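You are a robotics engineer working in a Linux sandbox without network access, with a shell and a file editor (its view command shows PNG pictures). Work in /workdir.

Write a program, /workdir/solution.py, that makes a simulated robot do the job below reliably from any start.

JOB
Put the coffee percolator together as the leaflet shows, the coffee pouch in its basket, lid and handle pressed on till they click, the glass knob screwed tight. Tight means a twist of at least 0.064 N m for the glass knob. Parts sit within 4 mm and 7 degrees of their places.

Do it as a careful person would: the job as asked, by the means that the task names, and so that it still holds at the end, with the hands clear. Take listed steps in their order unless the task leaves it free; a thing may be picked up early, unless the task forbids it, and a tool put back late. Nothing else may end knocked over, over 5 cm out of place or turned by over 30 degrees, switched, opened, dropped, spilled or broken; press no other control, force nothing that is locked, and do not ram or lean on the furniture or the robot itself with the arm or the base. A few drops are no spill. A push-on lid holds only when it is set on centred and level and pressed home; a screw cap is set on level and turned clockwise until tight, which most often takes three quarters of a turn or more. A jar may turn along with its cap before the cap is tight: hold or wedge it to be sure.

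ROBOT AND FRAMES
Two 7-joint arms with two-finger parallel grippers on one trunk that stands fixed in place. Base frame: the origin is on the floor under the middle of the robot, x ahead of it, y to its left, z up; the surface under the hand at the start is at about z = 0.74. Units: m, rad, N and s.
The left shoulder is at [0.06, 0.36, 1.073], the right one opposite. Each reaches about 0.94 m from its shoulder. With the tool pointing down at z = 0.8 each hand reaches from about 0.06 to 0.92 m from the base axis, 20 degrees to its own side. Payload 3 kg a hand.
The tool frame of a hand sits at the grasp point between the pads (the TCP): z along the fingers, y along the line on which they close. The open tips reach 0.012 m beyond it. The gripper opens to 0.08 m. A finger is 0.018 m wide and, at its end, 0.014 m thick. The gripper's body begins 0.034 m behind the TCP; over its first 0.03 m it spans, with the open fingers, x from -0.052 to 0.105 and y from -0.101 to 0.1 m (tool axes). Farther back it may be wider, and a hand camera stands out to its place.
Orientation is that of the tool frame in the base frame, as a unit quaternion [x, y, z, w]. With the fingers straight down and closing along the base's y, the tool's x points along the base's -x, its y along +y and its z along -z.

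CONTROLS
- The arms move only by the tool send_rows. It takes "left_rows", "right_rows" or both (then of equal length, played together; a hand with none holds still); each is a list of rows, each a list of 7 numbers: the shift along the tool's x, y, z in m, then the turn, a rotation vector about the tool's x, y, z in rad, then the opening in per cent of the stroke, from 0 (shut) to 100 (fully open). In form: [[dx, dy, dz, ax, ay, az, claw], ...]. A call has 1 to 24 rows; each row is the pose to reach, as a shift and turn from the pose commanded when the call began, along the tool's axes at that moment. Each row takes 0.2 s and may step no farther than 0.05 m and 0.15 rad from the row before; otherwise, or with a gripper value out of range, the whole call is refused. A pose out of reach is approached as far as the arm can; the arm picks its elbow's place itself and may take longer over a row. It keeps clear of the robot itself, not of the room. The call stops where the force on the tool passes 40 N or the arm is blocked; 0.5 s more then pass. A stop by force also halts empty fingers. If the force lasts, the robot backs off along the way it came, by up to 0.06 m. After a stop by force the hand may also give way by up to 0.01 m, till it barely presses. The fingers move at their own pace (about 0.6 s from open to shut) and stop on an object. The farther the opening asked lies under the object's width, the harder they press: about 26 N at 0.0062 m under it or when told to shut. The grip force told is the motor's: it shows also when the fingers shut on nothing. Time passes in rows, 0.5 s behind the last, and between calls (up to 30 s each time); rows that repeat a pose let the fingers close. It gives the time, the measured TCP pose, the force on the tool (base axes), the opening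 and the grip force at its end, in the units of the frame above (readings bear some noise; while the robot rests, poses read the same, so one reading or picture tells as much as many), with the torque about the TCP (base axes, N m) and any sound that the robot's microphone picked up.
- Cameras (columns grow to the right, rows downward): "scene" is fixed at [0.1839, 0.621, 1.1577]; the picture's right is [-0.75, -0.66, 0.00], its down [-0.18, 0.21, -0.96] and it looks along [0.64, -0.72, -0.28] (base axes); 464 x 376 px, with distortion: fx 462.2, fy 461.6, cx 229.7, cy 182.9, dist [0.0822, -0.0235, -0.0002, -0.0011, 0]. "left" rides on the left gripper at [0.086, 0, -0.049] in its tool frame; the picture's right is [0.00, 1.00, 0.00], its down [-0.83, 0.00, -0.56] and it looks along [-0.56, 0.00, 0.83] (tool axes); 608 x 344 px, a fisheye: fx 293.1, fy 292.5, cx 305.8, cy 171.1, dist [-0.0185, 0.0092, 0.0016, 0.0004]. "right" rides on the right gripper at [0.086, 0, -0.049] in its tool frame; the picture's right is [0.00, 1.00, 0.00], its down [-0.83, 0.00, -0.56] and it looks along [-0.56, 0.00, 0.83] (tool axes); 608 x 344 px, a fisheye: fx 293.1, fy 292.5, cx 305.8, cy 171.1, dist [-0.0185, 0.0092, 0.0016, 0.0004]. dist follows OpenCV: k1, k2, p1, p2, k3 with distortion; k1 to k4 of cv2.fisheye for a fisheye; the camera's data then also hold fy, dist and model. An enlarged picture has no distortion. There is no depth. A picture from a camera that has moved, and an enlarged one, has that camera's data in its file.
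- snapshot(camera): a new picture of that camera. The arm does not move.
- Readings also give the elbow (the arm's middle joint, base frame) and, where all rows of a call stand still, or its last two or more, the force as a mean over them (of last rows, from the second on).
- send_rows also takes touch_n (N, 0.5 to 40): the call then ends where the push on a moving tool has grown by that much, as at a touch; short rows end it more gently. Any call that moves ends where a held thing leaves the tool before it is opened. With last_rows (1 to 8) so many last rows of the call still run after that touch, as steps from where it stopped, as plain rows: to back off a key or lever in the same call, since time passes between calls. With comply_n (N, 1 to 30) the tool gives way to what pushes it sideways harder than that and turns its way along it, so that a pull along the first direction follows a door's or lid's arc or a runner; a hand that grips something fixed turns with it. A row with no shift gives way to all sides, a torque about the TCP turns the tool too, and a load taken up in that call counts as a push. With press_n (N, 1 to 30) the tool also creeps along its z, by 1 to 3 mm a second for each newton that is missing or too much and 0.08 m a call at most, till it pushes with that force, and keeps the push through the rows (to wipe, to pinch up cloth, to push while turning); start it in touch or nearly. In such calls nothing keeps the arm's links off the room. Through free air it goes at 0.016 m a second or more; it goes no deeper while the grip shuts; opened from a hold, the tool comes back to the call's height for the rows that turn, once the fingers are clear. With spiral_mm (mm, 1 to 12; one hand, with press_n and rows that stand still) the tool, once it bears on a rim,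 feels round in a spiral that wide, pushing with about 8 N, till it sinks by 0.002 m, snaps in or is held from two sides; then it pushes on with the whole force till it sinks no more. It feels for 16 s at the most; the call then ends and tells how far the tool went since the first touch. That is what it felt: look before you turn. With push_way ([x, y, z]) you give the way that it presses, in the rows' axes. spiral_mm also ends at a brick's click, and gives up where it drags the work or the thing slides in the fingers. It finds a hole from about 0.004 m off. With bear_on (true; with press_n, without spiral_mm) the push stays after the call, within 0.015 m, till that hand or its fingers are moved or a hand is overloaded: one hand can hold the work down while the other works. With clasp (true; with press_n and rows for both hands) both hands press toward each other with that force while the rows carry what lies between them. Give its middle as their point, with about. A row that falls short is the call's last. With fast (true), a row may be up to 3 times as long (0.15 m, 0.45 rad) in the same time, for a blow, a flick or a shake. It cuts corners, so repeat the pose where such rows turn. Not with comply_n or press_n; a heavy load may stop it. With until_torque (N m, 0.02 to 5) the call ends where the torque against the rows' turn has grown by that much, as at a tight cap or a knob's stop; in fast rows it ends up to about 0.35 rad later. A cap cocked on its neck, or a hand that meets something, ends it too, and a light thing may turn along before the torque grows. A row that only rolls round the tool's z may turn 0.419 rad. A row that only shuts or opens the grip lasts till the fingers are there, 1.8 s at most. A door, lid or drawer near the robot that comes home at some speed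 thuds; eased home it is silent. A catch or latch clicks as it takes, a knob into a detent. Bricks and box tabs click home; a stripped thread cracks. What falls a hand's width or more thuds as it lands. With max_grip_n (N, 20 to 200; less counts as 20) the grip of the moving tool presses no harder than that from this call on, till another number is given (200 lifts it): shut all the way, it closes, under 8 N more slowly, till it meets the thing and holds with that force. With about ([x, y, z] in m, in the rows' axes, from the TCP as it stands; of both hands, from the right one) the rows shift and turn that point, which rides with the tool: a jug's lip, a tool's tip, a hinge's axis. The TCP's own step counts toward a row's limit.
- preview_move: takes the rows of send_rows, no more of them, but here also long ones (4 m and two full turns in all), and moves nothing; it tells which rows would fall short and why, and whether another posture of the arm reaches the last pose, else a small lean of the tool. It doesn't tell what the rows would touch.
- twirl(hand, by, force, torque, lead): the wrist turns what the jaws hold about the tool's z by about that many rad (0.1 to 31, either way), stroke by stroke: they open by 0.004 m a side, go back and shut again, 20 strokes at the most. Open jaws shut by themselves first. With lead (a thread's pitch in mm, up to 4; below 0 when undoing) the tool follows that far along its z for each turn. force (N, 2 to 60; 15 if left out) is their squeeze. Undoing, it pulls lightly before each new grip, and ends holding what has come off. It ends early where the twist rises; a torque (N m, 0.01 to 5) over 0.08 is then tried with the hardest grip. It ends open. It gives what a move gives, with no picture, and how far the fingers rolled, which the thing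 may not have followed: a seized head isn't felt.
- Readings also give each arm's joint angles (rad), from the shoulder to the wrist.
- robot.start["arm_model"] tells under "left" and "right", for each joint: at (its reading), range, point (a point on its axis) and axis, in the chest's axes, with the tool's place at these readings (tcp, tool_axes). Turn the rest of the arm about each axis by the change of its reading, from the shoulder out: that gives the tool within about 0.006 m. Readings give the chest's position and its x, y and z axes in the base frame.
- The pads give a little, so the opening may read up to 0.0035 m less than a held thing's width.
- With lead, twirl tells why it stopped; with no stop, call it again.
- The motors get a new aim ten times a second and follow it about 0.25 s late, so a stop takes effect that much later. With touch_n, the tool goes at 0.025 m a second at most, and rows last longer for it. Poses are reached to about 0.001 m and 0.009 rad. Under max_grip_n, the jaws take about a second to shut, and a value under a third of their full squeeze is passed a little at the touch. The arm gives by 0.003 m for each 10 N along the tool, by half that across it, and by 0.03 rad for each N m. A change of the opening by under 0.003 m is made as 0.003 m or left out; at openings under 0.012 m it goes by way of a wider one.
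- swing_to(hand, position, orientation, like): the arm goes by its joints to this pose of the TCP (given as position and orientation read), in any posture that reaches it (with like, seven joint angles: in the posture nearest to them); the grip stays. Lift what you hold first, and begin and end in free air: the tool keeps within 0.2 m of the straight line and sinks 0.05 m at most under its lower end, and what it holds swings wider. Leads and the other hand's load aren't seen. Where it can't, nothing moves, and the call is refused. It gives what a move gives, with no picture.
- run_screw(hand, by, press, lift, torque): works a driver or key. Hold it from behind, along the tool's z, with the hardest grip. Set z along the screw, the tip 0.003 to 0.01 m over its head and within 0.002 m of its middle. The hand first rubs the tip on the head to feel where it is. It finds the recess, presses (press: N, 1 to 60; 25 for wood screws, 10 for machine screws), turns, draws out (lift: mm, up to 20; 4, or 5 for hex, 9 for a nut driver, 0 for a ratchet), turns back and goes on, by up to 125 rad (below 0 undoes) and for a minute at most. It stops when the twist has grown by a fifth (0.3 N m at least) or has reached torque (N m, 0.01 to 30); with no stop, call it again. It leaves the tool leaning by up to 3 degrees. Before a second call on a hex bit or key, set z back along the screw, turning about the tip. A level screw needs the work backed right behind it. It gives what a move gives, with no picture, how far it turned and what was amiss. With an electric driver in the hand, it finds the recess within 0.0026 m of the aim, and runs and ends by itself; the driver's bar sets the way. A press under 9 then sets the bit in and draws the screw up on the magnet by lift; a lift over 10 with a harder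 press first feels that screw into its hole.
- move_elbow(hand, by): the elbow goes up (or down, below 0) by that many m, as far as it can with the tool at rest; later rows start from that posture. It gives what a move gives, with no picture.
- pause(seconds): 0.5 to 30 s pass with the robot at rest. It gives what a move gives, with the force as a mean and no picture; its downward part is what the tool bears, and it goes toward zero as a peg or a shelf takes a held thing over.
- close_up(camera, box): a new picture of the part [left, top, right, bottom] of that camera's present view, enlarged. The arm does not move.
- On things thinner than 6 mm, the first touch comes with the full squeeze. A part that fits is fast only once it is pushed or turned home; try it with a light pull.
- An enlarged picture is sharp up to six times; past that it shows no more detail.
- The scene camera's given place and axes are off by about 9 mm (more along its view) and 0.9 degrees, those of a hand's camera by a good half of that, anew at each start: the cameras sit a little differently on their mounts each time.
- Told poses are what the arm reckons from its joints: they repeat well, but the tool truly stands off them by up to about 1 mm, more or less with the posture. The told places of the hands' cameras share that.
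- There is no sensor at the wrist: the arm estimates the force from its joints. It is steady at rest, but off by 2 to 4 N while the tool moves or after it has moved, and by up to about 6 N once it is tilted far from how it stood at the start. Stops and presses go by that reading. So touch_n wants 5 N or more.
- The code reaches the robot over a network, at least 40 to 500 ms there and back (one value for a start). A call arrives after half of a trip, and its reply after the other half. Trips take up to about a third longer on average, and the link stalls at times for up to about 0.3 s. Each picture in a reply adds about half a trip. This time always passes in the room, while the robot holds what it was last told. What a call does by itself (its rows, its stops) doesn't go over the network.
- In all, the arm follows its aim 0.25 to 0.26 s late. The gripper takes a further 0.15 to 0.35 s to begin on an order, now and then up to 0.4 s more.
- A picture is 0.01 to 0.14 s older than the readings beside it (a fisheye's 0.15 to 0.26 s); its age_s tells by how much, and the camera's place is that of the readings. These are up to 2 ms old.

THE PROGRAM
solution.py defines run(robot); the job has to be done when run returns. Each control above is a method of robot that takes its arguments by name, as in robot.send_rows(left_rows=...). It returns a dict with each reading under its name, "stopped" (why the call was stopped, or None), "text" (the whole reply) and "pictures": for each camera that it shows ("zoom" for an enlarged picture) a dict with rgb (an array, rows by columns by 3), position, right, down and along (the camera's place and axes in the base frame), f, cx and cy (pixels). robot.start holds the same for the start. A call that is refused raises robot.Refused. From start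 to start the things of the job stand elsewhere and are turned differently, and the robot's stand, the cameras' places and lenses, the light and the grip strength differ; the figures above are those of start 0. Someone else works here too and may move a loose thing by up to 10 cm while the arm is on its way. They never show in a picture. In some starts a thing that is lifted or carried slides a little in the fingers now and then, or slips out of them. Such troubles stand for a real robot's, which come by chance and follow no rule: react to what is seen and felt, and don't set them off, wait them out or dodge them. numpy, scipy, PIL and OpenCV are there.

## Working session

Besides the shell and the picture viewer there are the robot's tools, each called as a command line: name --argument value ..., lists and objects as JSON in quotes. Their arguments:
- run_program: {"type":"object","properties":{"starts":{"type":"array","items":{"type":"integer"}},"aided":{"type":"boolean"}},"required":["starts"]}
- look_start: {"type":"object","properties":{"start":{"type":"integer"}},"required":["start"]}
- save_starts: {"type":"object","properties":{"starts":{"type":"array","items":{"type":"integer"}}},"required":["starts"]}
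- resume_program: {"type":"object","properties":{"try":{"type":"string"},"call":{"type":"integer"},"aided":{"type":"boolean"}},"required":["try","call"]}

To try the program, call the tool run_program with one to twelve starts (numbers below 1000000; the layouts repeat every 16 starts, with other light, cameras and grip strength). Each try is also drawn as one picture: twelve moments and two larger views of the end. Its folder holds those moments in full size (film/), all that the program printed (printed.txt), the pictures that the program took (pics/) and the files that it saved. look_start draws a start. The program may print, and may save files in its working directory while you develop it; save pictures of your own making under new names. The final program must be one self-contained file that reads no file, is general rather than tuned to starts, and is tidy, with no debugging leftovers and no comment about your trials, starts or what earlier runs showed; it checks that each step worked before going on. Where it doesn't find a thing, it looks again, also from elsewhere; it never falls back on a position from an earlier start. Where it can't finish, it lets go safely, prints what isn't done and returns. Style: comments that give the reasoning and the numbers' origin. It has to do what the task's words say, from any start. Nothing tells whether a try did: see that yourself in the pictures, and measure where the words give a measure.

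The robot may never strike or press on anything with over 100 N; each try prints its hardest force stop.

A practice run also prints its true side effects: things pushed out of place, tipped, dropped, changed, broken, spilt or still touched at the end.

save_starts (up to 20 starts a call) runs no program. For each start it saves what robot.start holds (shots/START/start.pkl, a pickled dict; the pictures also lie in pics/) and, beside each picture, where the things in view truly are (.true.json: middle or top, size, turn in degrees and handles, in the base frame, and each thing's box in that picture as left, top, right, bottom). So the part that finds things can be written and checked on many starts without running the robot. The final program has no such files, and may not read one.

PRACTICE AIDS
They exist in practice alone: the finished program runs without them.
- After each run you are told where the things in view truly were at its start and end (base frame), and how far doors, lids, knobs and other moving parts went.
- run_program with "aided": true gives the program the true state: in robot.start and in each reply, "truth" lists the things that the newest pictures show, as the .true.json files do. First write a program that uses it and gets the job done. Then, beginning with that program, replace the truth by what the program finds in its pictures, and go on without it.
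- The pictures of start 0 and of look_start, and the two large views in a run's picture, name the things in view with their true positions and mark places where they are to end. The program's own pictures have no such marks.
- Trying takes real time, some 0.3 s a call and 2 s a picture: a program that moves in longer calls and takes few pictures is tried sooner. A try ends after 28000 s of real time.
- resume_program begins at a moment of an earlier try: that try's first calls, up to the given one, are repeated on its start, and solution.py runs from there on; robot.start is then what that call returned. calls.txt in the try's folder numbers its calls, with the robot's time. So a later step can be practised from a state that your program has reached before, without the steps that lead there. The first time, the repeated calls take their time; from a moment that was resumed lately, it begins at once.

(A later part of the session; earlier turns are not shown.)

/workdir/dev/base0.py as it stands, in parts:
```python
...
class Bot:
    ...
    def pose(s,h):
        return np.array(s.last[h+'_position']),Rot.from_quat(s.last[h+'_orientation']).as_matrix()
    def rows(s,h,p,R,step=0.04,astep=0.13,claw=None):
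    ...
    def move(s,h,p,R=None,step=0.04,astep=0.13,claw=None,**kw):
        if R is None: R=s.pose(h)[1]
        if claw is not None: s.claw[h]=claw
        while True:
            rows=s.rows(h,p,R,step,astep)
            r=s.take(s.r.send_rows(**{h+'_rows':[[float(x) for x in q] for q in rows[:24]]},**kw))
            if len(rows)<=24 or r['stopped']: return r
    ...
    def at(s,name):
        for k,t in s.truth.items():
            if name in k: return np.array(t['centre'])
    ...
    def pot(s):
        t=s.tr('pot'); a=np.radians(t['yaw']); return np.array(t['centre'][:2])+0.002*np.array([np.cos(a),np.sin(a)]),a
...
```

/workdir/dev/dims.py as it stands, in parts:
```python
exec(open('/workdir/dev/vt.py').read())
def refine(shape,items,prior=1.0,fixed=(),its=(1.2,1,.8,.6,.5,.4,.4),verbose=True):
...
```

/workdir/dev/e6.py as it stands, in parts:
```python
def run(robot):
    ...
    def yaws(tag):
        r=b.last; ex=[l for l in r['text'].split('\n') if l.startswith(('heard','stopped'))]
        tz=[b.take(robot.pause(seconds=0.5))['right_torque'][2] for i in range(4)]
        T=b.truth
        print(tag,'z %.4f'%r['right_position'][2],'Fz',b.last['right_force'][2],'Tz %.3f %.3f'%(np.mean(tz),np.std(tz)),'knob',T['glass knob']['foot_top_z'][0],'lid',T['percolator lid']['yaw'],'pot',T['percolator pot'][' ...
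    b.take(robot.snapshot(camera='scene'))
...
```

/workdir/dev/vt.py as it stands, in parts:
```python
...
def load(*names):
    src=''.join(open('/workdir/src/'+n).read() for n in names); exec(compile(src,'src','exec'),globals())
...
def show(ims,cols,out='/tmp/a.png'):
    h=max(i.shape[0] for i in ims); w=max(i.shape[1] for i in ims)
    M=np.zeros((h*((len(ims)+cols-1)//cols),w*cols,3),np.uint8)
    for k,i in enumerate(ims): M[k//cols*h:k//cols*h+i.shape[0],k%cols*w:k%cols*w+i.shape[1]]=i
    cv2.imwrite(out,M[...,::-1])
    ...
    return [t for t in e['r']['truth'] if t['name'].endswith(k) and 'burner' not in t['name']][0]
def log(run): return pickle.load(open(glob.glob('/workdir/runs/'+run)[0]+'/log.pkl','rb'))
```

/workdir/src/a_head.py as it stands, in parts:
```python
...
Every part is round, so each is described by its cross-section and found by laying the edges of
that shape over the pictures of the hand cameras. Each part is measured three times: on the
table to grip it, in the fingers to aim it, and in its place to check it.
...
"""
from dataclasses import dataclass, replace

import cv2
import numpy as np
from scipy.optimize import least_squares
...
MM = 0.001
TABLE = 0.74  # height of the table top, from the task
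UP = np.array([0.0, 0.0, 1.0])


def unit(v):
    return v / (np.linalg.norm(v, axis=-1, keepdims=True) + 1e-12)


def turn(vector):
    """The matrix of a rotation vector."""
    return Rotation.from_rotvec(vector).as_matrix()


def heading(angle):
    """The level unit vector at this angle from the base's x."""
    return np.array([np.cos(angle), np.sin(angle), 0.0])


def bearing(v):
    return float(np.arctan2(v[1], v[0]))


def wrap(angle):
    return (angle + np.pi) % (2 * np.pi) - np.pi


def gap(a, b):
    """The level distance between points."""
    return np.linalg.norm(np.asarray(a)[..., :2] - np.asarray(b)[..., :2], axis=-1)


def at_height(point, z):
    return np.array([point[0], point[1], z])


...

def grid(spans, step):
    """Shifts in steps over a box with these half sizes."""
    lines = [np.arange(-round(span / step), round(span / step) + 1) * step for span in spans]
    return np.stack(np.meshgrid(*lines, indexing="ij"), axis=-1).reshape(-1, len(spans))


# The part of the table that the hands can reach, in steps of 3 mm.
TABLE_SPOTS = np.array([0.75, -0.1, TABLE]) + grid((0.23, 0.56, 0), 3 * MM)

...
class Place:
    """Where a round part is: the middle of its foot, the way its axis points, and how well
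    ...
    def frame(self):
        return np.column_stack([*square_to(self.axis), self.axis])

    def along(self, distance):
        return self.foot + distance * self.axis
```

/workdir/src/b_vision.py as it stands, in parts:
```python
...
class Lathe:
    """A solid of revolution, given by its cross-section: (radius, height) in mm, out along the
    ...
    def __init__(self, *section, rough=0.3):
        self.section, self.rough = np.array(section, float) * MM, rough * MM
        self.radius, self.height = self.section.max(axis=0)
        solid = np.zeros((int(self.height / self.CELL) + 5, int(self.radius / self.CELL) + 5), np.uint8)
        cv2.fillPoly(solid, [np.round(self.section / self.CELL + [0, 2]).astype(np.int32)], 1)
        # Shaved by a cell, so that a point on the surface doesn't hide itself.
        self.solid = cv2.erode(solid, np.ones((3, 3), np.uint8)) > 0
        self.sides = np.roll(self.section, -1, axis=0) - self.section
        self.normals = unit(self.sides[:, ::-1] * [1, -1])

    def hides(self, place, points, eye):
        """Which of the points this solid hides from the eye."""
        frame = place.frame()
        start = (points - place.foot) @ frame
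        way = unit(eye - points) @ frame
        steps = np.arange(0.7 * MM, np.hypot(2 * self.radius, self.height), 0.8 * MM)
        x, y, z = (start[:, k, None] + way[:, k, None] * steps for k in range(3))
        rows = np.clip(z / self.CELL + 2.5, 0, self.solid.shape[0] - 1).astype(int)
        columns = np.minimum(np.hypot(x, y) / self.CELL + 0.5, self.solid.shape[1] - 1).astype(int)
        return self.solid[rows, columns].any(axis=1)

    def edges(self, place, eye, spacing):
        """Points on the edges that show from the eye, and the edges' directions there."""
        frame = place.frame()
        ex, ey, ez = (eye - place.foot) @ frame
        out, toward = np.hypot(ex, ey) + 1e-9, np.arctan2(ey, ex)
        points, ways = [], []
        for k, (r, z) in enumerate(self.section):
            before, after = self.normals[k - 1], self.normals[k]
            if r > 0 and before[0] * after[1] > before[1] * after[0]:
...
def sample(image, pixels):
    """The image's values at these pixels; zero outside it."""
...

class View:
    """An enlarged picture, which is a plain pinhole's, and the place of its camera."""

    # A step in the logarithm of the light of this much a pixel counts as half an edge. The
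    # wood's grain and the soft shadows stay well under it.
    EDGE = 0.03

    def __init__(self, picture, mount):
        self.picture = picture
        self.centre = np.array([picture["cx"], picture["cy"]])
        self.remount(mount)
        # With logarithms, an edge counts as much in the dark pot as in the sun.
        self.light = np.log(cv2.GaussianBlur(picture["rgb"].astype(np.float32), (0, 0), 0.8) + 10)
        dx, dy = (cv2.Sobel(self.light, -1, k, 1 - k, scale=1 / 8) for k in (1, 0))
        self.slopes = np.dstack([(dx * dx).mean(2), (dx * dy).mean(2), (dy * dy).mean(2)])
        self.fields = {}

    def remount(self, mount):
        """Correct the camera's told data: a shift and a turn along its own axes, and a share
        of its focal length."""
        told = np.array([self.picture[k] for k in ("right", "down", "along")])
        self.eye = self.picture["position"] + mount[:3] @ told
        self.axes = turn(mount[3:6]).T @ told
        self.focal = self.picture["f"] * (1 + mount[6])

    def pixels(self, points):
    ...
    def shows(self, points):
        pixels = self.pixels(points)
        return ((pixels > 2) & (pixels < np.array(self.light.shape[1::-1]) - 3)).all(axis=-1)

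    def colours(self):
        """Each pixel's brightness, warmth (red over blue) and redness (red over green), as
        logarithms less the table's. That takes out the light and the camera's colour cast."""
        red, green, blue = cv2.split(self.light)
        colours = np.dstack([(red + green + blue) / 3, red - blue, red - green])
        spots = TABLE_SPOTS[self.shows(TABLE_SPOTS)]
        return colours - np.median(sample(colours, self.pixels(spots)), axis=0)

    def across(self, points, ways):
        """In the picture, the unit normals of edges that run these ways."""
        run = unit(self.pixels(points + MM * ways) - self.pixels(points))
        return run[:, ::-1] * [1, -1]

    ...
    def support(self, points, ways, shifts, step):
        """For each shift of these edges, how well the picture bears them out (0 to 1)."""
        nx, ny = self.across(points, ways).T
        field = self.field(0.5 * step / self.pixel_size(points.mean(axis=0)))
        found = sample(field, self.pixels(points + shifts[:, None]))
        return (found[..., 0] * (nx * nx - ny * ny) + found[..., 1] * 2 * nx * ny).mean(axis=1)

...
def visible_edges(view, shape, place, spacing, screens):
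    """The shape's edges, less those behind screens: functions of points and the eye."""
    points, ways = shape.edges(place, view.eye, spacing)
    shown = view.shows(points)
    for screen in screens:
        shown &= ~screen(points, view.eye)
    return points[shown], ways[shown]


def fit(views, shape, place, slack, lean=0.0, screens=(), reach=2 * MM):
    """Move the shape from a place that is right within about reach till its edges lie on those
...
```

View /tmp/a.png

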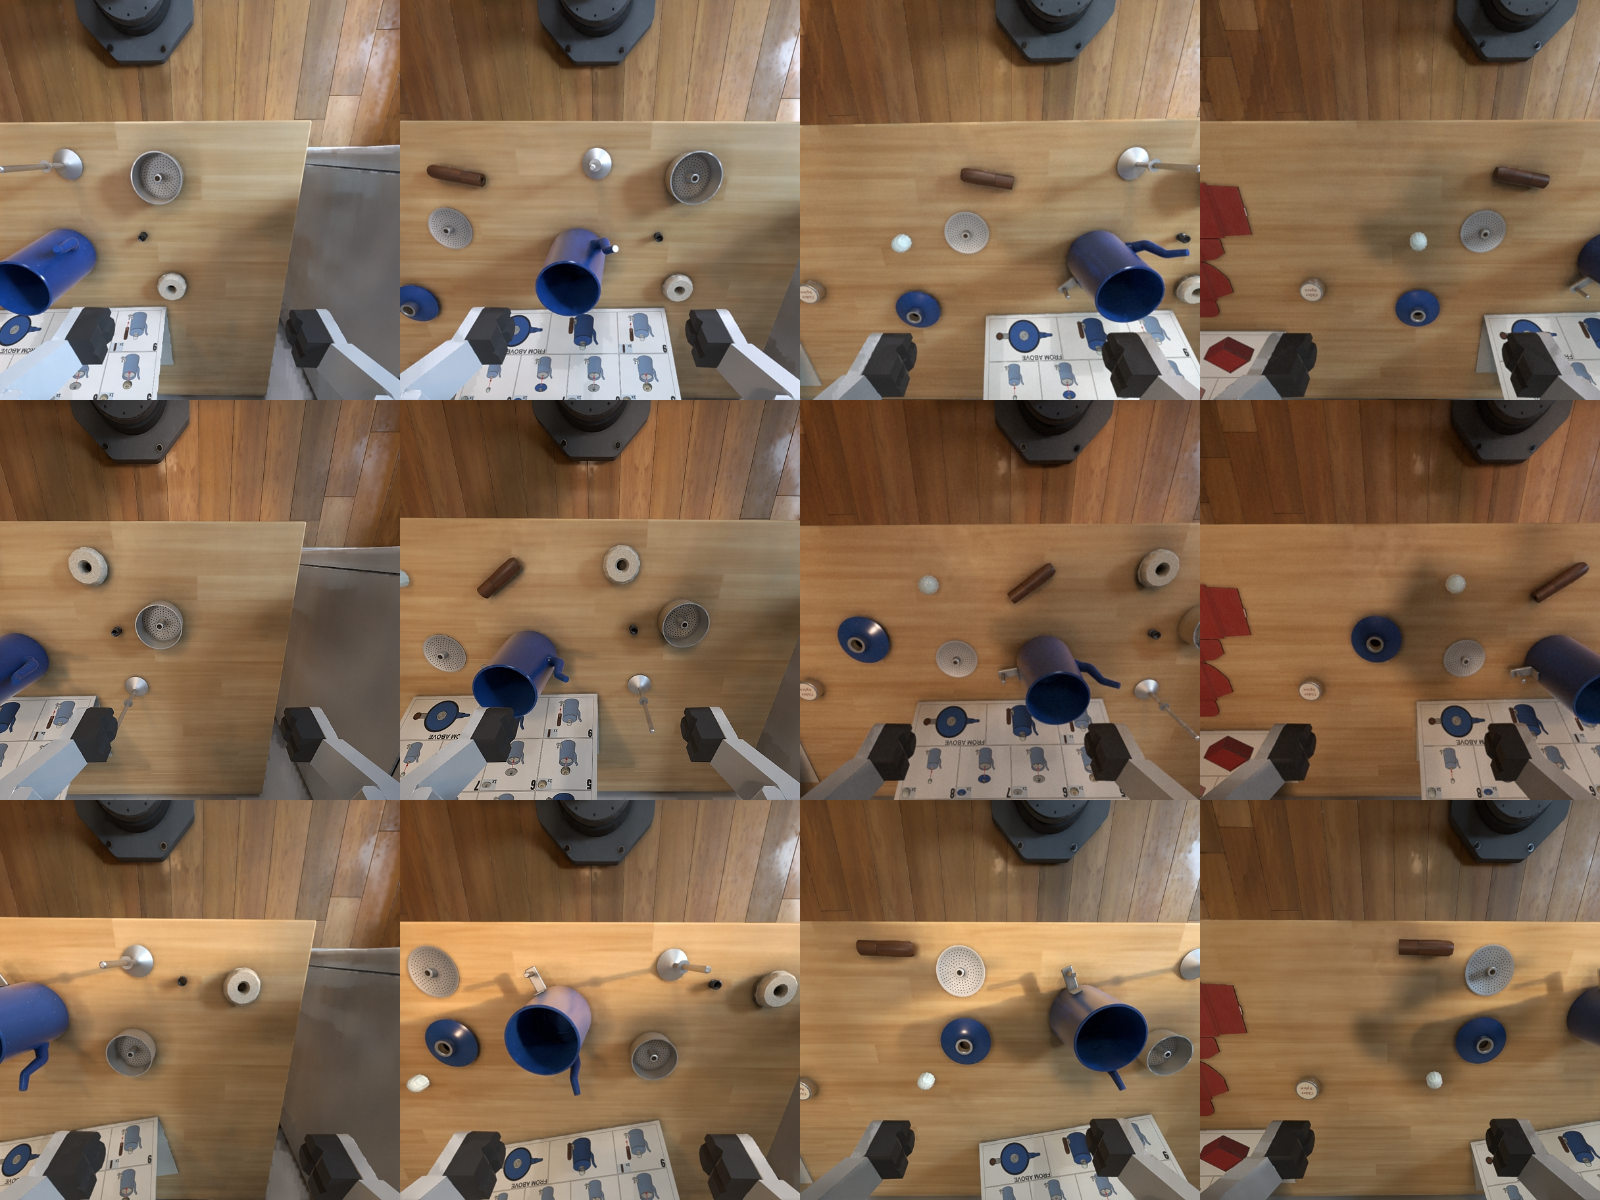

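```bash
cd /workdir && python3 - <<'E'
import re
p='src/b_vision.py'; s=open(p).read()
s=s.replace('''        self.normals = unit(self.sides[:, ::-1] * [1, -1])

''','''        self.normals = unit(self.sides[:, ::-1] * [1, -1])
        outline = np.vstack([np.linspace(corner, corner + side, int(np.linalg.norm(side) / SKIN) + 1, endpoint=False)
                             for corner, side in zip(self.section, self.sides)])
        self.skin = np.vstack([ring(r, z, int(2 * np.pi * r / SKIN) + 1) for r, z in outline])

''')
s=s.replace('''        steps = np.arange(0.7 * MM, np.hypot(2 * self.radius, self.height), 0.8 * MM)
''','''        # Each ray is followed through the ball round the solid.
        ball = np.hypot(self.radius, self.height / 2)
        entry = np.maximum(0.7 * MM, ((self.height / 2 * UP - start) * way).sum(axis=1) - ball)
        steps = entry[:, None] + np.arange(0, 2 * ball, 0.8 * MM)
''')
s=s.replace('''    def edges(self, place, eye, spacing):''','''    def screen(self, place):
        return lambda points, eye: self.hides(place, points, eye)

    def edges(self, place, eye, spacing):''')
s=s.replace('''    """An enlarged picture, which is a plain pinhole's, and the place of its camera."""''','''    """An enlarged picture, which is a plain pinhole's, the place of its camera, and the screen
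    that its own hand makes. A screen tells which of some points it hides from an eye."""''')
s=s.replace('''    def __init__(self, picture, mount):
        self.picture = picture
        self.centre = np''','''    def __init__(self, picture, mount, hand):
        self.picture, self.hand, self.focal = picture, hand, picture["f"]
        self.centre = np''')
s=s.replace('''        """Correct the camera's told data: a shift and a turn along its own axes, and a share
        of its focal length."""''','''        """Correct the camera's told place by a shift and a turn along its own axes."""''')
s=s.replace('''        self.axes = turn(mount[3:6]).T @ told
        self.focal = self.picture["f"] * (1 + mount[6])
''','''        self.axes = turn(mount[3:]).T @ told
''')
s=s.replace('''        return ((pixels > 2) & (pixels < np.array(self.light.shape[1::-1]) - 3)).all(axis=-1)
''','''        inside = ((pixels > 2) & (pixels < np.array(self.light.shape[1::-1]) - 3)).all(axis=-1)
        return inside & ~self.hand(points, self.eye)
''')
old=s[s.index('    def colours(self):'):s.index('    def across(self')]
s=s.replace(old,'''    @cached_property
    def colours(self):
        """Each pixel's brightness, warmth (red over blue) and redness (red over green), as
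        logarithms less the table's. That takes out the light and the camera's colour cast.
        Brightness is taken against the pixels round about, which takes out the shadows too."""
        red, green, blue = cv2.split(self.light)
        light = (red + green + blue) / 3
        around = cv2.medianBlur((light * 40).astype(np.uint8), 91) / np.float32(40)
        table = self.pixels(TABLE_SPOTS[self.shows(TABLE_SPOTS)])
        return [plane - np.median(sample(plane, table)) for plane in (light - around, red - blue, red - green)]

''')
s=s.replace('''    """The shape's edges, less those behind screens: functions of points and the eye."""
''','')
open(p,'w').write(s)
p='src/a_head.py'; s=open(p).read()
s=s.replace('from dataclasses import dataclass, replace\n','from dataclasses import dataclass, replace\nfrom functools import cached_property, lru_cache\nfrom itertools import product\n')
s=s.replace('''UP = np.array([0.0, 0.0, 1.0])
''','''UP = np.array([0.0, 0.0, 1.0])
SKIN = 5 * MM  # spacing of the points that stand for a surface when room is checked
''')
s=s.replace('''def grid(spans, step):''','''def ring(radius, height, count):
    return np.array([radius * heading(2 * np.pi * k / count) + height * UP for k in range(count)])


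def grid(spans, step):''')
s=s.replace('''def at_height(''','''def around(point, others):
    """The level distance from a point to the nearest of some others."""
    return gap(point, others).min(initial=np.inf)


def at_height(''') if False else s
s=s.replace('''# The part of the table that the hands can reach, in steps of 3 mm.
TABLE_SPOTS = np.array([0.75, -0.1, TABLE]) + grid((0.23, 0.56, 0), 3 * MM)''','''# The part of the table's plane that the hands can reach, in steps of 3 mm.
TABLE_SPOTS = np.array([0.74, -0.12, TABLE]) + grid((0.24, 0.58, 0), 3 * MM)''')
open(p,'w').write(s)
E
cat > src/c_parts.py <<'E'


# ----------------------------------------------------------------------------------- parts


# Colours as View.colours gives them; the limits lie about halfway between part and table.
def blue(light, warmth, redness):
    return warmth < -0.9


def pale(light, warmth, redness):
    return (warmth < -0.16) & (warmth > -0.9) & (light > -0.8)


def dark(light, warmth, redness):
    return (light < -0.4) & (warmth < 0) & (warmth > -0.9)


def brown(light, warmth, redness):
    return (light < -0.3) & (redness > -0.03)


@dataclass(frozen=True, eq=False)
class Part:
    """Lengths are measured on the parts."""
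    name: str
    shape: Lathe
    colour: object  # tells its colour from the table's ...
    face: tuple     # ... on this circle (radius and height in mm)
    grip: float     # height of the TCP over its foot: low enough to hold, with the tips clear
    width: float    # across that grip
    seat: float     # height of its foot over the pot's once it is in place


POT = Part("pot", Lathe((0, 0), (55, 0), (56, 3), (49.6, 136), (48.7, 138), (46.35, 138), (53, 4), (0, 4)),
           blue, (30, 138), grip=0.128, width=0.003, seat=0.0)
STEM = Part("stem", Lathe((0, 0), (25.3, 0), (26, 3.3), (4, 18.3), (4, 59), (8.7, 59), (9, 62.3), (4, 62.3), (4, 141),
                          (2.9, 142), (0, 142)),
            pale, (16, 10), grip=0.132, width=0.008, seat=0.004)
SPRING = Part("spring", Lathe((5.85, 0), (8, 0), (8, 18), (5.85, 18), rough=0.6),
              dark, (4, 11), grip=0.014, width=0.016, seat=0.066)
BASKET = Part("basket", Lathe((4.5, 0), (39.2, 0), (40.8, 1.7), (42.5, 40), (40.4, 40), (39, 2), (7, 2), (7, 33),
                              (6.3, 34), (4.5, 34)),
              pale, (24, 38), grip=0.032, width=0.014, seat=0.084)
POUCH = Part("pouch", Lathe((9, 0), (25.3, 0), (30, 9), (30, 13), (25.3, 26), (11.6, 26), (8.5, 21), rough=1.0),
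             pale, (18, 26), grip=0.017, width=0.059, seat=0.086)
PLATE = Part("plate", Lathe((4.5, 0), (43.4, 0), (43.5, 2), (8, 2), (8, 15.3), (7.3, 16), (4.5, 16)),
             pale, (28, 2), grip=0.017, width=0.016, seat=0.124)
LID = Part("lid", Lathe((43.8, 0), (45.2, 0), (45.8, 7), (49.9, 7), (50, 9), (48.8, 9.6), (16, 20), (16, 32),
                        (10.8, 32), (10.8, 16), (44, 7)),
           blue, (33, 15), grip=0.034, width=0.032, seat=0.131)
KNOB = Part("knob", Lathe((0, 0), (10, 0), (10, 6), (15.7, 6), (15.8, 19), (13.6, 27), (8, 32), (0, 33), rough=0.8),
            pale, (7, 24), grip=0.021, width=0.032, seat=0.157)
HANDLE = Part("handle", Lathe((4.5, 0), (11.5, 0), (11.6, 30), (12.7, 65), (12.1, 78.5), (9.2, 91), (0, 91), (0, 30),
                              (4.5, 30), rough=0.4),
              brown, (4, 45), grip=0.065, width=0.0255, seat=0.033)
STEPS = (STEM, SPRING, BASKET, POUCH, PLATE, LID, KNOB, HANDLE)

# The handle's pin stands this far out from the pot's axis, on a bracket opposite the spout.
PIN, PIN_OUT = Lathe((0, 0), (4, 0), (4, 28), (3, 29), (0, 29)), 0.086
# Spout, bracket and pin as tubes: distance out toward the pin, height and radius, in mm.
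TUBES = (((-52, 52, 9), (-73, 69, 8), (-76, 108, 7), (-93, 130, 5)),
         ((54, 31, 8), (94, 31, 8)),
         ((86, 35, 4), (86, 62, 4)))


def tubes(pot, yaw):
    """Points along the pot's tubes when the pin faces this way, with direction and radius."""
    plane, rows = np.array([heading(yaw), UP]), []
    for tube in TUBES:
        for first, last in zip(tube, tube[1:]):
            line = np.linspace(first, last, 8) * MM
            way = unit(line[1, :2] - line[0, :2]) @ plane
            rows.append(np.column_stack([pot.foot + line[:, :2] @ plane, np.tile(way, (8, 1)), line[:, 2]]))
    return np.split(np.vstack(rows), [3, 6], axis=1)


def pot_yaw(views, pot):
    """The way the pot's pin faces: where the outlines of its tubes meet the most edges."""
    def score(view, yaw):
        centres, ways, radii = tubes(pot, yaw)
        sideways = radii * unit(np.cross(ways, view.eye - centres))
        points, ways = np.vstack([centres - sideways, centres + sideways]), np.vstack([ways, ways])
        shown = view.shows(points) & ~POT.shape.hides(pot, points, view.eye)
        if not shown.any():
            return 0.0
        return shown.sum() * view.support(points[shown], ways[shown], np.zeros((1, 3)), 3 * MM)[0]

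    return max(np.radians(np.arange(-180, 180, 2)), key=lambda yaw: sum(score(view, yaw) for view in views))


def middle(part, place):
    return place.along(part.shape.height / 2)


def resting_places(part):
    """The ways the part can rest, with its middle over the origin."""
    if part is HANDLE:
        return [Place(12 * MM * UP - heading(a) * part.shape.height / 2, heading(a))
                for a in np.radians(np.arange(0, 360, 10))]
    return [Place(np.zeros(3), UP)]


def sightings(view, part, spots):
    """The likeliest places of the part among these spots of the table, in one wide view."""
    member = part.colour(*view.colours).astype(np.float32)
    circle = ring(*np.array(part.face) * MM, 10)
    if part is HANDLE:
        circle += np.outer(np.linspace(-35, 35, len(circle)) * MM, UP)
    near = cv2.dilate(member, np.ones((5, 5)))
    peaks = []
    for rest in resting_places(part):
        face = rest.foot + circle @ rest.frame().T
        likely = spots[sample(near, view.pixels(spots + face[4])) > 0.5]
        share = sample(member, view.pixels(likely[:, None] + face)).mean(axis=1)
        likely, share = likely[share > 0.55], share[share > 0.55]
        # Within a tile of 5 cm the same edges show, so they are worked out once for it.
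        tiles = np.floor(likely[:, :2] / 0.05) @ [1000, 1]
        for tile in np.unique(tiles):
            inside = tiles == tile
            centre = likely[inside].mean(axis=0)
            points, ways = part.shape.edges(replace(rest, foot=centre + rest.foot), view.eye,
                                            (part.shape.radius + part.shape.height) / 14)
            scores = share[inside] * view.support(points, ways, likely[inside] - centre, 3 * MM)
            peaks.append((scores.max(), share[inside][scores.argmax()],
                          replace(rest, foot=likely[inside][scores.argmax()] + rest.foot)))
    found = []
    for _, share, place in sorted(peaks, key=lambda peak: -peak[0]):
        if all(gap(middle(part, place), middle(part, other)) > 0.015 for other in found):
            place = fit([view], part.shape, place, (5 * MM, 5 * MM, 4 * MM), lean=0.1 * (part is HANDLE), reach=3 * MM)
            points, _ = part.shape.edges(place, view.eye, 3 * MM)
            found.append(replace(place, match=place.match * share * view.shows(points).mean()))
            if len(found) == 4:
                break
    return found
E
cat > src/d_hands.py <<'E'


# ----------------------------------------------------------------------------------- hands


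class Mishap(Exception):
    """A step went wrong, in a way that a new look and a new try may mend."""


# From the task: the camera's place and axes in the tool frame, and how far the tips stand out.
CAMERA = np.array([0.086, 0.0, -0.049])
CAMERA_AXES = unit(np.array([[0, 1, 0], [-0.83, 0, -0.56], [-0.56, 0, 0.83]]))
TIPS = 0.012
# From the arm's model: the wrist lies behind the TCP and off the tool's axis, and at most so
# far from the shoulder.
WRIST_BEHIND, WRIST_ASIDE, STRETCH = 0.207, 0.088, 0.719


@dataclass(frozen=True)
class Pose:
    """Where the TCP is and how the hand is held. At yaw 0 the fingers point down with the
    camera on the robot's side. tilt swings the tips away from the camera's side, and roll
    lowers one finger. The yaw isn't wrapped, so it also tells how the wrist is wound."""
    position: np.ndarray
    yaw: float
    tilt: float = 0.0
    roll: float = 0.0

    @cached_property
    def axes(self):
        return Rotation.from_euler("ZXY", [self.yaw, self.roll, np.pi - self.tilt]).as_matrix()

    def angles(self):
        return np.array([self.yaw, self.tilt, self.roll])

    def moved(self, shift):
        return replace(self, position=self.position + shift)

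    def outward(self, points):
        """Points of the tool frame in the base frame."""
        return self.position + points @ self.axes.T

    def inward(self, points):
        return (points - self.position) @ self.axes

    def putting(self, point, target):
        """The hand held like this, with this point of the tool frame at the target."""
        return self.moved(target - self.outward(point))

    def way_to(self, goal, step):
        """Poses at even steps to the goal. Turns of 0.1 rad keep within the rows' limit, also
        in a long call about a changing axis."""
        shift, spin = goal.position - self.position, goal.angles() - self.angles()
        count = int(max(np.linalg.norm(shift) / step, np.abs(spin).sum() / 0.1)) + 1
        return [Pose(self.position + share * shift, *(self.angles() + share * spin))
                for share in np.arange(1, count + 1) / count]


def hand_boxes(opening):
    """The hand as boxes in the tool frame, each by two corners in mm. The first five, which
    are pads, fingers and palm, are those that the camera can see."""
    y = opening / 2 / MM
    return MM * np.array([[(-9, y, -9), (9, y + 15, 12)], [(-9, -y - 15, -9), (9, -y, 12)],
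                          [(-11, y, -40), (11, y + 27, -9)], [(-11, -y - 27, -40), (11, -y, -9)],
                          [(-20, -104, -110), (20, 104, -35)],
                          [(-54, -16, -88), (-29, 16, -43)],  # the box behind the palm
                          [(20, -14, -100), (110, 14, -62)], [(76, -14, -75), (98, 14, -45)],  # the camera
                          [(-48, -90, -WRIST_BEHIND / MM), (48, 90, -110)]])


@lru_cache(maxsize=None)
def hand_skin(opening):
    faces = []
    for low, high in hand_boxes(opening):
        lines = [np.linspace(a, b, int((b - a) / (2 * SKIN)) + 2) for a, b in zip(low, high)]
        points = np.array(list(product(*lines)))
        faces.append(points[(np.isclose(points, low) | np.isclose(points, high)).any(axis=1)])
    return np.vstack(faces)


def hand_screen(pose, opening):
    def hides(points, eye):
        start = pose.inward(eye)
        # Grown by 1.5 mm, lest a finger's own outline be taken for a part's.
        boxes = hand_boxes(opening)[:5, :, None] + np.array([-1.5 * MM, 1.5 * MM])[:, None, None]
        crossings = (boxes - start) / (pose.inward(points) - start + 1e-12)
        enter, leave = crossings.min(axis=1).max(axis=-1), crossings.max(axis=1).min(axis=-1)
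        return ((enter < leave) & (enter < 1) & (leave > 0)).any(axis=0)
    return hides


# The under side of a ball as thick as the forearm.
FOREARM = np.vstack([ring(0.07 * np.sin(a), -0.07 * np.cos(a), int(40 * np.sin(a)) + 1)
                     for a in np.linspace(0, np.pi / 2, 9)])


class Arm:
    """One arm, its camera and what it holds."""

    def __init__(self, robot, name):
        self.robot, self.name, self.side = robot, name, 1 if name == "left" else -1
        self.shoulder = np.array([0.06, 0.36 * self.side, 1.073])
        self.lens = robot.start["pictures"][name]
        self.mount, self.calibrated = np.zeros(6), False
        self.pose, self.opening = Pose(np.zeros(3), 0.0), 0.08
        self.part = self.hold = self.load = None  # the part held, its place and skin in the tool frame
        self.read(robot.start)

    def read(self, reply):
        yaw, roll, pitch = Rotation.from_quat(reply[self.name + "_orientation"]).as_euler("ZXY")
        self.pose = Pose(np.array(reply[self.name + "_position"]), self.pose.yaw + wrap(yaw - self.pose.yaw),
                         wrap(np.pi - pitch), roll)
        self.width = reply[self.name + "_width"]
        if self.part and self.width < self.part.width / 2:
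            part, self.part = self.part, None
            raise Mishap(f"the {part.name} is not in the fingers")

    # -- what it can reach

    def azimuth(self, point):
        return bearing(point - self.shoulder)

    def yaws(self, point):
        """The hand's yaws at a point, in steps of 15 degrees. By the arm's model the last joint
        goes 164 degrees either way from a middle that lies 45 degrees inward."""
        return self.azimuth(point) + np.radians(-45 * self.side + np.arange(-150, 151, 15))

    def wrist(self, pose):
        behind = pose.outward(-WRIST_BEHIND * UP)
        inward = self.shoulder - behind
        return behind + WRIST_ASIDE * unit(inward - (inward @ pose.axes[:, 2]) * pose.axes[:, 2])

    def spare_reach(self, pose):
        return STRETCH - np.linalg.norm(self.wrist(pose) - self.shoulder)

    def within_reach(self, pose, spare):
        return pose.moved(min(0.0, self.spare_reach(pose) - spare) * heading(self.azimuth(pose.position)))

    def skin(self, pose, opening):
        """Points on hand and forearm. The elbow is always up, so the straight line from the
        wrist to the shoulder is the lowest that the forearm can be."""
        wrist = self.wrist(pose)
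        balls = [wrist + FOREARM + k * 0.06 * unit(self.shoulder - wrist) for k in range(4)]
        return np.vstack([pose.outward(hand_skin(round(opening, 3))), *balls])

    def body(self, pose):
        """The same with the load."""
        if not self.part:
            return self.skin(pose, self.opening)
        return np.vstack([self.skin(pose, self.part.width), pose.outward(self.load)])

    # -- moves

    def send(self, poses, **options):
        """One call through these poses. The rows count from the measured pose while the arm
        adds them to the commanded one, so each call also takes out the error of the last."""
        rows = [[*self.pose.inward(pose.position), *Rotation.from_matrix(self.pose.axes.T @ pose.axes).as_rotvec(),
                 100 * self.opening / 0.08] for pose in poses]
        reply = self.robot.send_rows(**{self.name + "_rows": np.array(rows).tolist()}, **options)
        self.read(reply)
        return reply

    def follow(self, goals, step=0.04):
        """Go through free air by way of these poses."""
        goals = list(goals)
        for _ in range(10):
            rows, last = [], self.pose
            while goals and len(rows) < 24:
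                rows += last.way_to(goals[0], step)
                last = goals.pop(0) if len(rows) <= 24 else last
            reply = self.send(rows[:24])
            if reply["stopped"]:
                raise Mishap(f"the {self.name} arm stopped: {reply['stopped']}")
            if not goals:
                break
        if np.linalg.norm(self.pose.position - last.position) > 0.01:
            raise Mishap(f"the {self.name} arm fell short")

    def settle(self, goal, tolerance=0.3 * MM):
        """Go to a pose close by, exactly. A joint sticks now and then, so it may take some tries."""
        self.follow([goal], 0.02)
        for _ in range(6):
            if (gap(self.pose.position, goal.position) < tolerance
                    and np.abs(self.pose.angles() - goal.angles()).max() < 0.004):
                return
            self.follow([goal])

    def feel(self, z, force=8, step=4 * MM):
        """Go straight down to this height of the TCP, or till the push has grown by force. The
        reading is off by up to 4 N on the move, so less than twice that would stop on nothing."""
        rows = self.pose.way_to(replace(self.pose, position=at_height(self.pose.position, z)), step)
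        for first in range(0, len(rows), 24):
            reply = self.send(rows[first:first + 24], touch_n=force)
            if reply["stopped"]:
                break
        return reply

    def rise(self, height):
        self.follow([self.within_reach(self.pose.moved(height * UP), 0.003)], 0.02)

    def set_jaws(self, opening, **options):
        self.opening = opening
        self.send([self.pose], **options)

    def grip(self, part, place, skin):
        """Shut on the part. The soft pouch gets the lightest grip there is."""
        self.set_jaws(0.0, max_grip_n=20 if part is POUCH else 200)
        if not -0.0035 - part.width / 10 < self.width - part.width < 0.003 or self.width < 0.001:
            raise Mishap(f"the fingers shut on {self.width / MM:.0f} mm, which isn't the {part.name}")
        self.part, self.load = part, self.pose.inward(skin)
        self.note_hold(place)

    def note_hold(self, place):
        self.hold = Place(self.pose.inward(place.foot), place.axis @ self.pose.axes)

    def held(self):
        return Place(self.pose.outward(self.hold.foot), self.pose.axes @ self.hold.axis)

    def upright(self, foot, yaw):
        """The pose that holds the part upright with its foot at this point."""
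        x, y, z = self.hold.axis
        return Pose(foot, yaw, np.arctan2(-x, -z), np.arcsin(y)).putting(self.hold.foot, foot)

    def release(self):
        part, self.part = self.part, None
        self.set_jaws(gape(part))

    # -- pictures

    def zoom(self, box):
        picture = self.robot.close_up(camera=self.name, box=[int(edge) for edge in box])["pictures"]["zoom"]
        return View(picture, self.mount, hand_screen(self.pose, self.width))

    def rest(self):
        """A fisheye's picture is up to 0.26 s old and the arm still swings after a move."""
        self.read(self.robot.pause(seconds=0.5))

    def look(self, points, margin):
        """An enlarged picture of these points with a margin round them."""
        x, y, z = ((self.pose.inward(points) - CAMERA) @ CAMERA_AXES.T).T
        # A fisheye puts a point as far from the picture's middle as its angle from the axis.
        pixels = self.lens["f"] * np.arctan2(np.hypot(x, y), z)[:, None] * unit(np.column_stack([x, y]))
        low, high = pixels.min(axis=0), pixels.max(axis=0)
        size = np.array(self.lens["rgb"].shape[1::-1])
        # Under 29 pixels to each side the picture would be enlarged over six times.
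        half = np.clip((high - low).max() / 2 + self.lens["f"] * margin / z.mean(), 29, size.min() / 2)
        centre = np.clip((low + high) / 2 + [self.lens["cx"], self.lens["cy"]], half, size - half)
        return self.zoom([*(centre - half), *(centre + half)])


def gape(part):
    """How far the jaws open round a part: 8 mm to each side."""
    return min(0.08, part.width + 0.016)
E
```

```text
(no output)
```

```bash
cd /workdir && python3 - <<'E'
p='src/d_hands.py'; s=open(p).read()
old=s[s.index('    def follow(self'):s.index('    def settle(self')]
s=s.replace(old,'''    def follow(self, goals, step=0.04):
        """Go through free air by way of these poses."""
        goals, end = list(goals), goals[-1]
        for _ in range(10):
            rows, last = [], self.pose
            while goals and len(rows) < 24:
                rows += last.way_to(goals[0], step)
                last = goals.pop(0) if len(rows) <= 24 else last
            stopped = self.send(rows[:24])["stopped"]
            if stopped:
                raise Mishap(f"the {self.name} arm stopped: {stopped}")
            if not goals and np.linalg.norm(self.pose.position - end.position) < 4 * MM:
                return
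            goals = goals or [end]
        raise Mishap(f"the {self.name} arm fell short")

''')
s=s.replace('''        self.part = self.hold = self.load = None  # the part held, its place and skin in the tool frame
''','''        # The part held, the pose at which it was gripped, its place and skin in the tool frame.
        self.part = self.taken = self.hold = self.load = None
''')
s=s.replace('''        self.part, self.load = part, self.pose.inward(skin)
''','''        self.part, self.taken, self.load = part, self.pose, self.pose.inward(skin)
''')
s=s.replace('''    def skin(self, pose, opening):''','''    def works_at(self, pot):
        """Whether it can hold the longest part upright over a pot here, with reach to spare."""
        return self.spare_reach(Pose(pot.along(0.3), 0.0)) > 0.02

    def skin(self, pose, opening):''')
open(p,'w').write(s)
E
cat > src/e_table.py <<'E'


# ----------------------------------------------------------------------------------- table


class Relief:
    """How high some points stand over the table, as a map, grown by a margin."""

    CELL, CORNER, SIZE = 3 * MM, np.array([0.2, -0.9]), np.array([330, 560])

    def __init__(self, points, margin):
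        heights = np.zeros(self.SIZE[::-1], np.float32)
        x, y = np.clip(np.round(self.cells(points)).astype(int), 0, self.SIZE - 1).T
        np.maximum.at(heights, (y, x), points[:, 2] - TABLE + margin)
        self.heights = cv2.dilate(heights, disc((margin + SKIN / 2) / self.CELL))

    def cells(self, points):
        return (points[:, :2] - self.CORNER) / self.CELL

    def headroom(self, points):
        """How far these points could go down before one meets something."""
        return (points[:, 2] - TABLE - sample(self.heights, self.cells(points))).min()


@dataclass(frozen=True)
class Grasp:
    """direct: the part can go to the pot as it is held, without being set down on the way."""
    arm: Arm
    pose: Pose
    opening: float
    direct: bool
    cost: float


# Beyond 34 degrees the camera or the box behind the palm comes down to the table.
TILTS = np.radians([0, 10, -10, 18, -18, 26, -26, 34, -34])
# What it costs to pass other things this close, and to set a part down and take it anew.
CROWDING = ((0.02, 0.0), (0.01, 1.0), (0.005, 3.0), (0.002, 12.0))
RELAY = 6.0


def grip_poses(arm, part, place):
    """The ways to hold the part, as poses, openings and whether they suit the assembly."""
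    yaws = arm.yaws(place.foot)
    if part is POT:
        # One finger goes inside the wall, which is 48.4 mm out there and leans by 0.048 rad.
        for yaw, side in product(yaws, (1, -1)):
            wall = place.along(part.grip) + 0.0484 * heading(yaw + side * np.pi / 2)
            yield Pose(wall, yaw, 0.0, 0.048 * side), gape(part), True
    elif part is HANDLE:
        # The right hand fits it, with the round end on the camera's side. For more reach, the
        # jaws may come down askew and turn it as they shut.
        for end, skew, tilt, roll in product((np.pi, 0), (0, 0.25, -0.25, 0.5, -0.5), TILTS, (0, 0.2, -0.2)):
            yaw = yaws.mean() + wrap(bearing(place.axis) + end + skew - yaws.mean())
            if yaws[0] <= yaw <= yaws[-1]:
                pose, opening = Pose(place.along(part.grip), yaw, tilt, roll), gape(part) + 0.03 * abs(skew)
                rise = TABLE + 2 * MM - pose.outward(pad_corners(opening))[:, 2].min()
                pose = pose.moved(rise / pose.axes[2, 2] * pose.axes[:, 2])
                yield pose, opening, arm.side < 0 and end > 0 and skew == tilt == roll == 0
    else:
        for yaw, tilt in product(yaws, TILTS):
            pose = Pose(np.zeros(3), yaw, tilt)
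            rise = -pose.outward(pad_corners(0))[:, 2].min() - TIPS
            yield pose.moved(place.along(part.grip + rise)), gape(part), tilt == 0


def pad_corners(opening):
    return np.array([corner for box in hand_boxes(opening)[:2] for corner in product(*box.T)])


class Table:
    """What is known to stand where, and the ways and grips that keep clear of it."""

    def __init__(self, arms):
        self.arms = arms
        self.places = {}  # of the pot and of the parts that lie loose
        self.yaw = 0.0    # of the pot's pin
        self.fitted = []
        self.walls = np.zeros((0, 3))  # the tops of all else: leaflet, stove, other people's things
        self.front = 0.0
        self.duds = []    # sightings that a close look didn't bear out

    def supposing(self, part, place):
        table = copy(self)
        table.places = {**self.places, part: place}
        return table

    def seat(self, part):
        out = PIN_OUT * heading(self.yaw) * (part is HANDLE)
        return Place(self.places[POT].along(part.seat) + out, UP)

    def skin(self, part):
        skins = [part.shape.surface(self.places[part])]
        if part is POT:
            skins += [self.tube_skin(), *(inner.shape.surface(self.seat(inner)) for inner in self.fitted)]
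        return np.vstack(skins)

    def tube_skin(self):
        centres, _, radii = tubes(self.places[POT], self.yaw)
        return np.vstack([centres + radii * way for way in (UP, -UP, *ring(1, 0, 8))])

    def obstacles(self, without=None):
        return np.vstack([self.walls, *(self.skin(part) for part in self.places if part is not without)])

    def screens(self, without):
        return [part.shape.screen(place) for part, place in self.places.items() if part is not without]

    # -- from wide views

    def survey(self, views):
        """Find the front edge, the pot, the loose parts and the walls anew."""
        self.front = np.median([front_edge(view) for view in views])
        spots = TABLE_SPOTS[TABLE_SPOTS[:, 0] > self.front]
        self.places, covered = {}, [np.zeros(view.light.shape[:2], np.float32) for view in views]
        # A small part looks like a piece of a big one, so the big ones claim their pixels first.
        for part in (POT, LID, BASKET, STEM, POUCH, PLATE, KNOB, HANDLE, SPRING):
            if part in self.fitted:
                continue
            seen = [(view, place) for view, mask in zip(views, covered) for place in sightings(view, part, spots)
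                    if sample(mask, view.pixels(middle(part, place))) < 0.5]
            score, place = max(((self.credit(part, view, place, seen), place) for view, place in seen),
                               key=lambda pair: pair[0], default=(0.0, None))
            if score < 0.3:
                continue
            if part is POT:
                self.yaw = pot_yaw(views, place)
            self.places[part] = at_rest(part, place)
            covered = [np.maximum(mask, view.silhouette(self.skin(part))) for view, mask in zip(views, covered)]
        self.walls = walls(views, covered, self.front)

    def credit(self, part, view, place, seen):
        """A sighting counts for more where another view has it too."""
        def same(other):
            return gap(middle(part, place), middle(part, other)) < 0.02

        second = max((other.match for source, other in seen if source is not view and same(other)), default=0.0)
        return (place.match + second / 2) * 0.6 ** sum(name is part and same(dud) for name, dud in self.duds)

    # -- plans

    def grasp(self, part):
        """The cheapest way to take the part that is in reach and clear, or None."""
        options = []
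        for arm in (arm for arm in self.arms if arm.calibrated):
            at_pot = part is POT or arm.works_at(self.places[POT])
            for pose, opening, suited in grip_poses(arm, part, self.places[part]):
                spare, direct = arm.spare_reach(pose), suited and at_pot
                if spare > 0.012:
                    cost = (RELAY * (not direct) + 5 * abs(pose.tilt) + 10 * abs(pose.roll) + 50 * max(0, 0.05 - spare)
                            + 50 * (opening - gape(part)) + 0.3 * abs(pose.yaw - arm.azimuth(pose.position)))
                    options.append(Grasp(arm, pose, opening, direct, cost))
        if not options:
            return None
        points = np.vstack([self.obstacles(part), self.tube_skin()])
        reliefs = [(Relief(points, margin), extra) for margin, extra in CROWDING]
        best = None
        for option in sorted(options, key=lambda option: option.cost):
            if best and best.cost <= option.cost:
                break
            skin = option.arm.skin(option.pose, option.opening)
            cost = option.cost + next((extra for relief, extra in reliefs if relief.headroom(skin) > 0), np.inf)
            if cost < (best.cost if best else np.inf):
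                best = replace(option, cost=cost)
        return best

    def berth(self, arm, wish, suits):
        """The pose nearest to a wished point that sets the held part down on a free spot, such
        that suits approves of the table as it would then be. None if there is none."""
        part, relief = arm.part, Relief(self.obstacles(), 0.015)
        # The table is known to be there between the things that stand on it.
        centre = middle(part, arm.hold)
        sides = [arm.taken.outward(centre)[1], *(place.foot[1] for place in self.places.values())]
        spots = at_height([0.72, 0.0], arm.taken.outward(centre)[2]) + grid((0.18, 0.6, 0), 0.015)
        spots = spots[(spots[:, 1] > min(sides) - 0.05) & (spots[:, 1] < max(sides) + 0.01)]
        for spot in spots[np.argsort(gap(spots, wish))]:
            yaws = sorted(arm.yaws(spot), key=lambda yaw: abs(yaw - arm.taken.yaw))
            for yaw in [arm.taken.yaw] if part is POT else yaws:
                pose = replace(arm.taken, yaw=yaw).putting(centre, spot)
                load = pose.outward(arm.load)
                if relief.headroom(load) < -3 * MM or load[load[:, 2] < TABLE + 0.02, 0].min() < self.front + 0.015:
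                    break
                if arm.spare_reach(pose) > 0.012 and relief.headroom(arm.skin(pose, gape(part))) > -3 * MM:
                    if suits(self.supposing(part, at_rest(part, arm.held(pose)))):
                        return pose
                    if part is not HANDLE:  # the others stand the same at any yaw
                        break
        return None

    def route(self, arm, goal):
        """The way to the goal, each pose raised till hand and load are clear. A load stays low,
        so that it takes no harm if it slips; an empty hand goes over the top of any part."""
        relief = Relief(self.obstacles(), 0.015)
        poses = [arm.pose, *arm.pose.way_to(goal, 0.02)]
        needs = np.array([pose.position[2] + 0.01 - relief.headroom(arm.body(pose)) for pose in poses])
        end = max(goal.position[2], needs[-1])
        if not arm.part:
            needs = np.maximum(needs, 0.95)
        # The arm cuts corners, so it is up a step early and stays up a step late.
        apart = np.abs(np.subtract.outer(*[np.arange(len(poses))] * 2))
        heights = (needs - 0.03 * np.maximum(apart - 1, 0)).max(axis=1)
        heights = np.maximum(heights, [min(poses[0].position[2], pose.position[2]) for pose in poses])
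        return [arm.within_reach(replace(pose, position=at_height(pose.position, z)), 0.004)
                for pose, z in zip([poses[0], *poses, goal, goal], [heights[0], *heights, heights[-1], end])]


def at_rest(part, place):
    """The measured place, put down on the table."""
    if part is not HANDLE:
        return Place(at_height(place.foot, TABLE), UP, place.match)
    axis = heading(bearing(place.axis))
    return Place(at_height(middle(part, place), TABLE + 0.0125) - axis * part.shape.height / 2, axis, place.match)


def front_edge(view):
    """The x of the table's front edge: the best straight line across the view near the robot."""
    line = np.array([0.52, view.eye[1], TABLE]) + grid((0, 0.12, 0), 6 * MM)
    shifts = grid((0.08, 0, 0), 2 * MM)
    return line[0, 0] + shifts[view.support(line, np.tile([0, 1, 0], (len(line), 1)), shifts, 4 * MM).argmax(), 0]


def walls(views, covered, front):
    """The tops of whatever is neither table nor a known part. A spot counts as taken up to the
    height at which some view sees wood through it."""
    spots = np.array([0.8, -0.1, TABLE]) + grid((0.3, 0.78, 0), 6 * MM)
    foreign, bare = [], []
    for view in views:
        grey = cv2.morphologyEx((view.colours[1] < -0.16).astype(np.float32), cv2.MORPH_OPEN, disc(4))
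        foreign.append(cv2.morphologyEx(grey, cv2.MORPH_CLOSE, disc(10)))
        bare.append(1 - foreign[-1])

    def seen(masks, points):
        return np.any([(sample(mask, view.pixels(points)) > 0.5) & view.shows(points)
                       for view, mask in zip(views, masks)], axis=0)

    unknown = [mask * (1 - cv2.dilate(known, disc(8))) for mask, known in zip(foreign, covered)]
    spots = spots[(spots[:, 0] > front + 0.01) & seen(unknown, spots) & ~seen(bare, spots)]
    rising = np.ones(len(spots), bool)
    for _ in range(13):  # to 1.0 m, the top of the leaflet
        spots[rising, 2] += 0.02
        rising &= ~seen(bare, spots)
    return spots
E
python3 - <<'E'
p='/workdir/src/b_vision.py'; s=open(p).read()
s=s.replace('''    def screen(self, place):''','''    def surface(self, place):
        return place.foot + self.skin @ place.frame().T

    def screen(self, place):''')
s=s.replace('''class View:''','''def disc(radius):
    return cv2.getStructuringElement(cv2.MORPH_ELLIPSE, (2 * round(radius) + 1,) * 2)


class View:''')
s=s.replace('''    def across(self, points, ways):''','''    def silhouette(self, skin):
        """A mask of the pixels that a thing with this skin covers."""
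        mask = np.zeros(self.light.shape[:2], np.float32)
        x, y = np.round(self.pixels(skin)).astype(int).T
        inside = (x >= 0) & (y >= 0) & (x < mask.shape[1]) & (y < mask.shape[0])
        mask[y[inside], x[inside]] = 1
        return cv2.erode(cv2.dilate(mask, disc(12)), disc(10))

    def across(self, points, ways):''')
open(p,'w').write(s)
p='/workdir/src/a_head.py'; s=open(p).read()
s=s.replace('from dataclasses','from copy import copy\nfrom dataclasses')
open(p,'w').write(s)
p='/workdir/src/d_hands.py'; s=open(p).read()
s=s.replace('''    def held(self):
        return Place(self.pose.outward(self.hold.foot), self.pose.axes @ self.hold.axis)
''','''    def held(self, pose=None):
        pose = pose or self.pose
        return Place(pose.outward(self.hold.foot), pose.axes @ self.hold.axis)
''')
open(p,'w').write(s)
E
cat >> dev/vt.py <<'E'
class FakeRobot:
    start=pickle.load(open('/workdir/shots/0/start.pkl','rb'))
def mkview(e,mount=np.zeros(6)):
    a=Arm(FakeRobot,e['cam']); a.read(e['r']); return View(e['pic'],mount,hand_screen(a.pose,a.width))
def layout(s):
    import json
    T={}
    for f in glob.glob(f'/workdir/shots/{s%16}/pics/*.true.json'):
        for t in json.load(open(f))['things']: T[t['name']]=t
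    return T
def tplace(part,T):
    t=[t for n,t in T.items() if n.endswith(part.name) and 'burner' not in n][0]; c=np.array(t['centre']); a=np.radians(t['yaw'])
    if part is HANDLE: return Place(c+heading(a)*.0455,-heading(a))
    if part is POT: return Place(at_height(c+.002*heading(a),TABLE),UP,a)
    return Place(at_height(c,TABLE),UP)
E
cat > /tmp/t10.py <<'E'
exec(open('/workdir/dev/vt.py').read())
ims=[]; W={}
for d in sorted(glob.glob('runs/016_*')):
    L=pickle.load(open(d+'/log.pkl','rb')); T=L[-1]['all']; V=[mkview(e) for e in L]; t0=time.time(); o=[]
    tb=Table([]); tb.survey(V)
    for part in (POT,)+STEPS:
        tp=tplace(part,T)
        if part not in tb.places: o.append(part.name+' MISSING'); continue
        p=tb.places[part]; e=gap(middle(part,p),middle(part,tp))*1e3
        o.append('%s %.2f %.0f%s'%(part.name[:3],p.match,e,'!!!' if e>13 else ''))
        if part is POT: o.append('yaw%.0f'%np.degrees(wrap(tb.yaw-tp.match)))
        if part is HANDLE: o.append('dir%.0f'%np.degrees(wrap(bearing(p.axis)-bearing(tp.axis))))
    print(d[-2:],'%.0fs'%(time.time()-t0),'%.3f'%tb.front,' | '.join(o))
    H=Relief(tb.obstacles(),.003).heights; ims.append(cv2.applyColorMap(np.clip(H*950,0,255).astype(np.uint8),cv2.COLORMAP_JET).transpose(1,0,2)[::-1,::-1,::-1][:240].copy()); W[int(d[-2:])%16]=tb.walls
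    cv2.putText(ims[-1],d[-2:],(5,230),0,.7,(255,255,255))
show(ims,3); pickle.dump(W,open('/workdir/dev/walls.pkl','wb'))
E
python3 /tmp/t10.py
```

```text
Traceback (most recent call last):
  File "/tmp/t10.py", line 5, in <module>
    tb=Table([]); tb.survey(V)
                  ~~~~~~~~~^^^
  File "src", line 864, in survey
  File "src", line 180, in sample
TypeError: reshape() takes exactly 1 argument (0 given)
```

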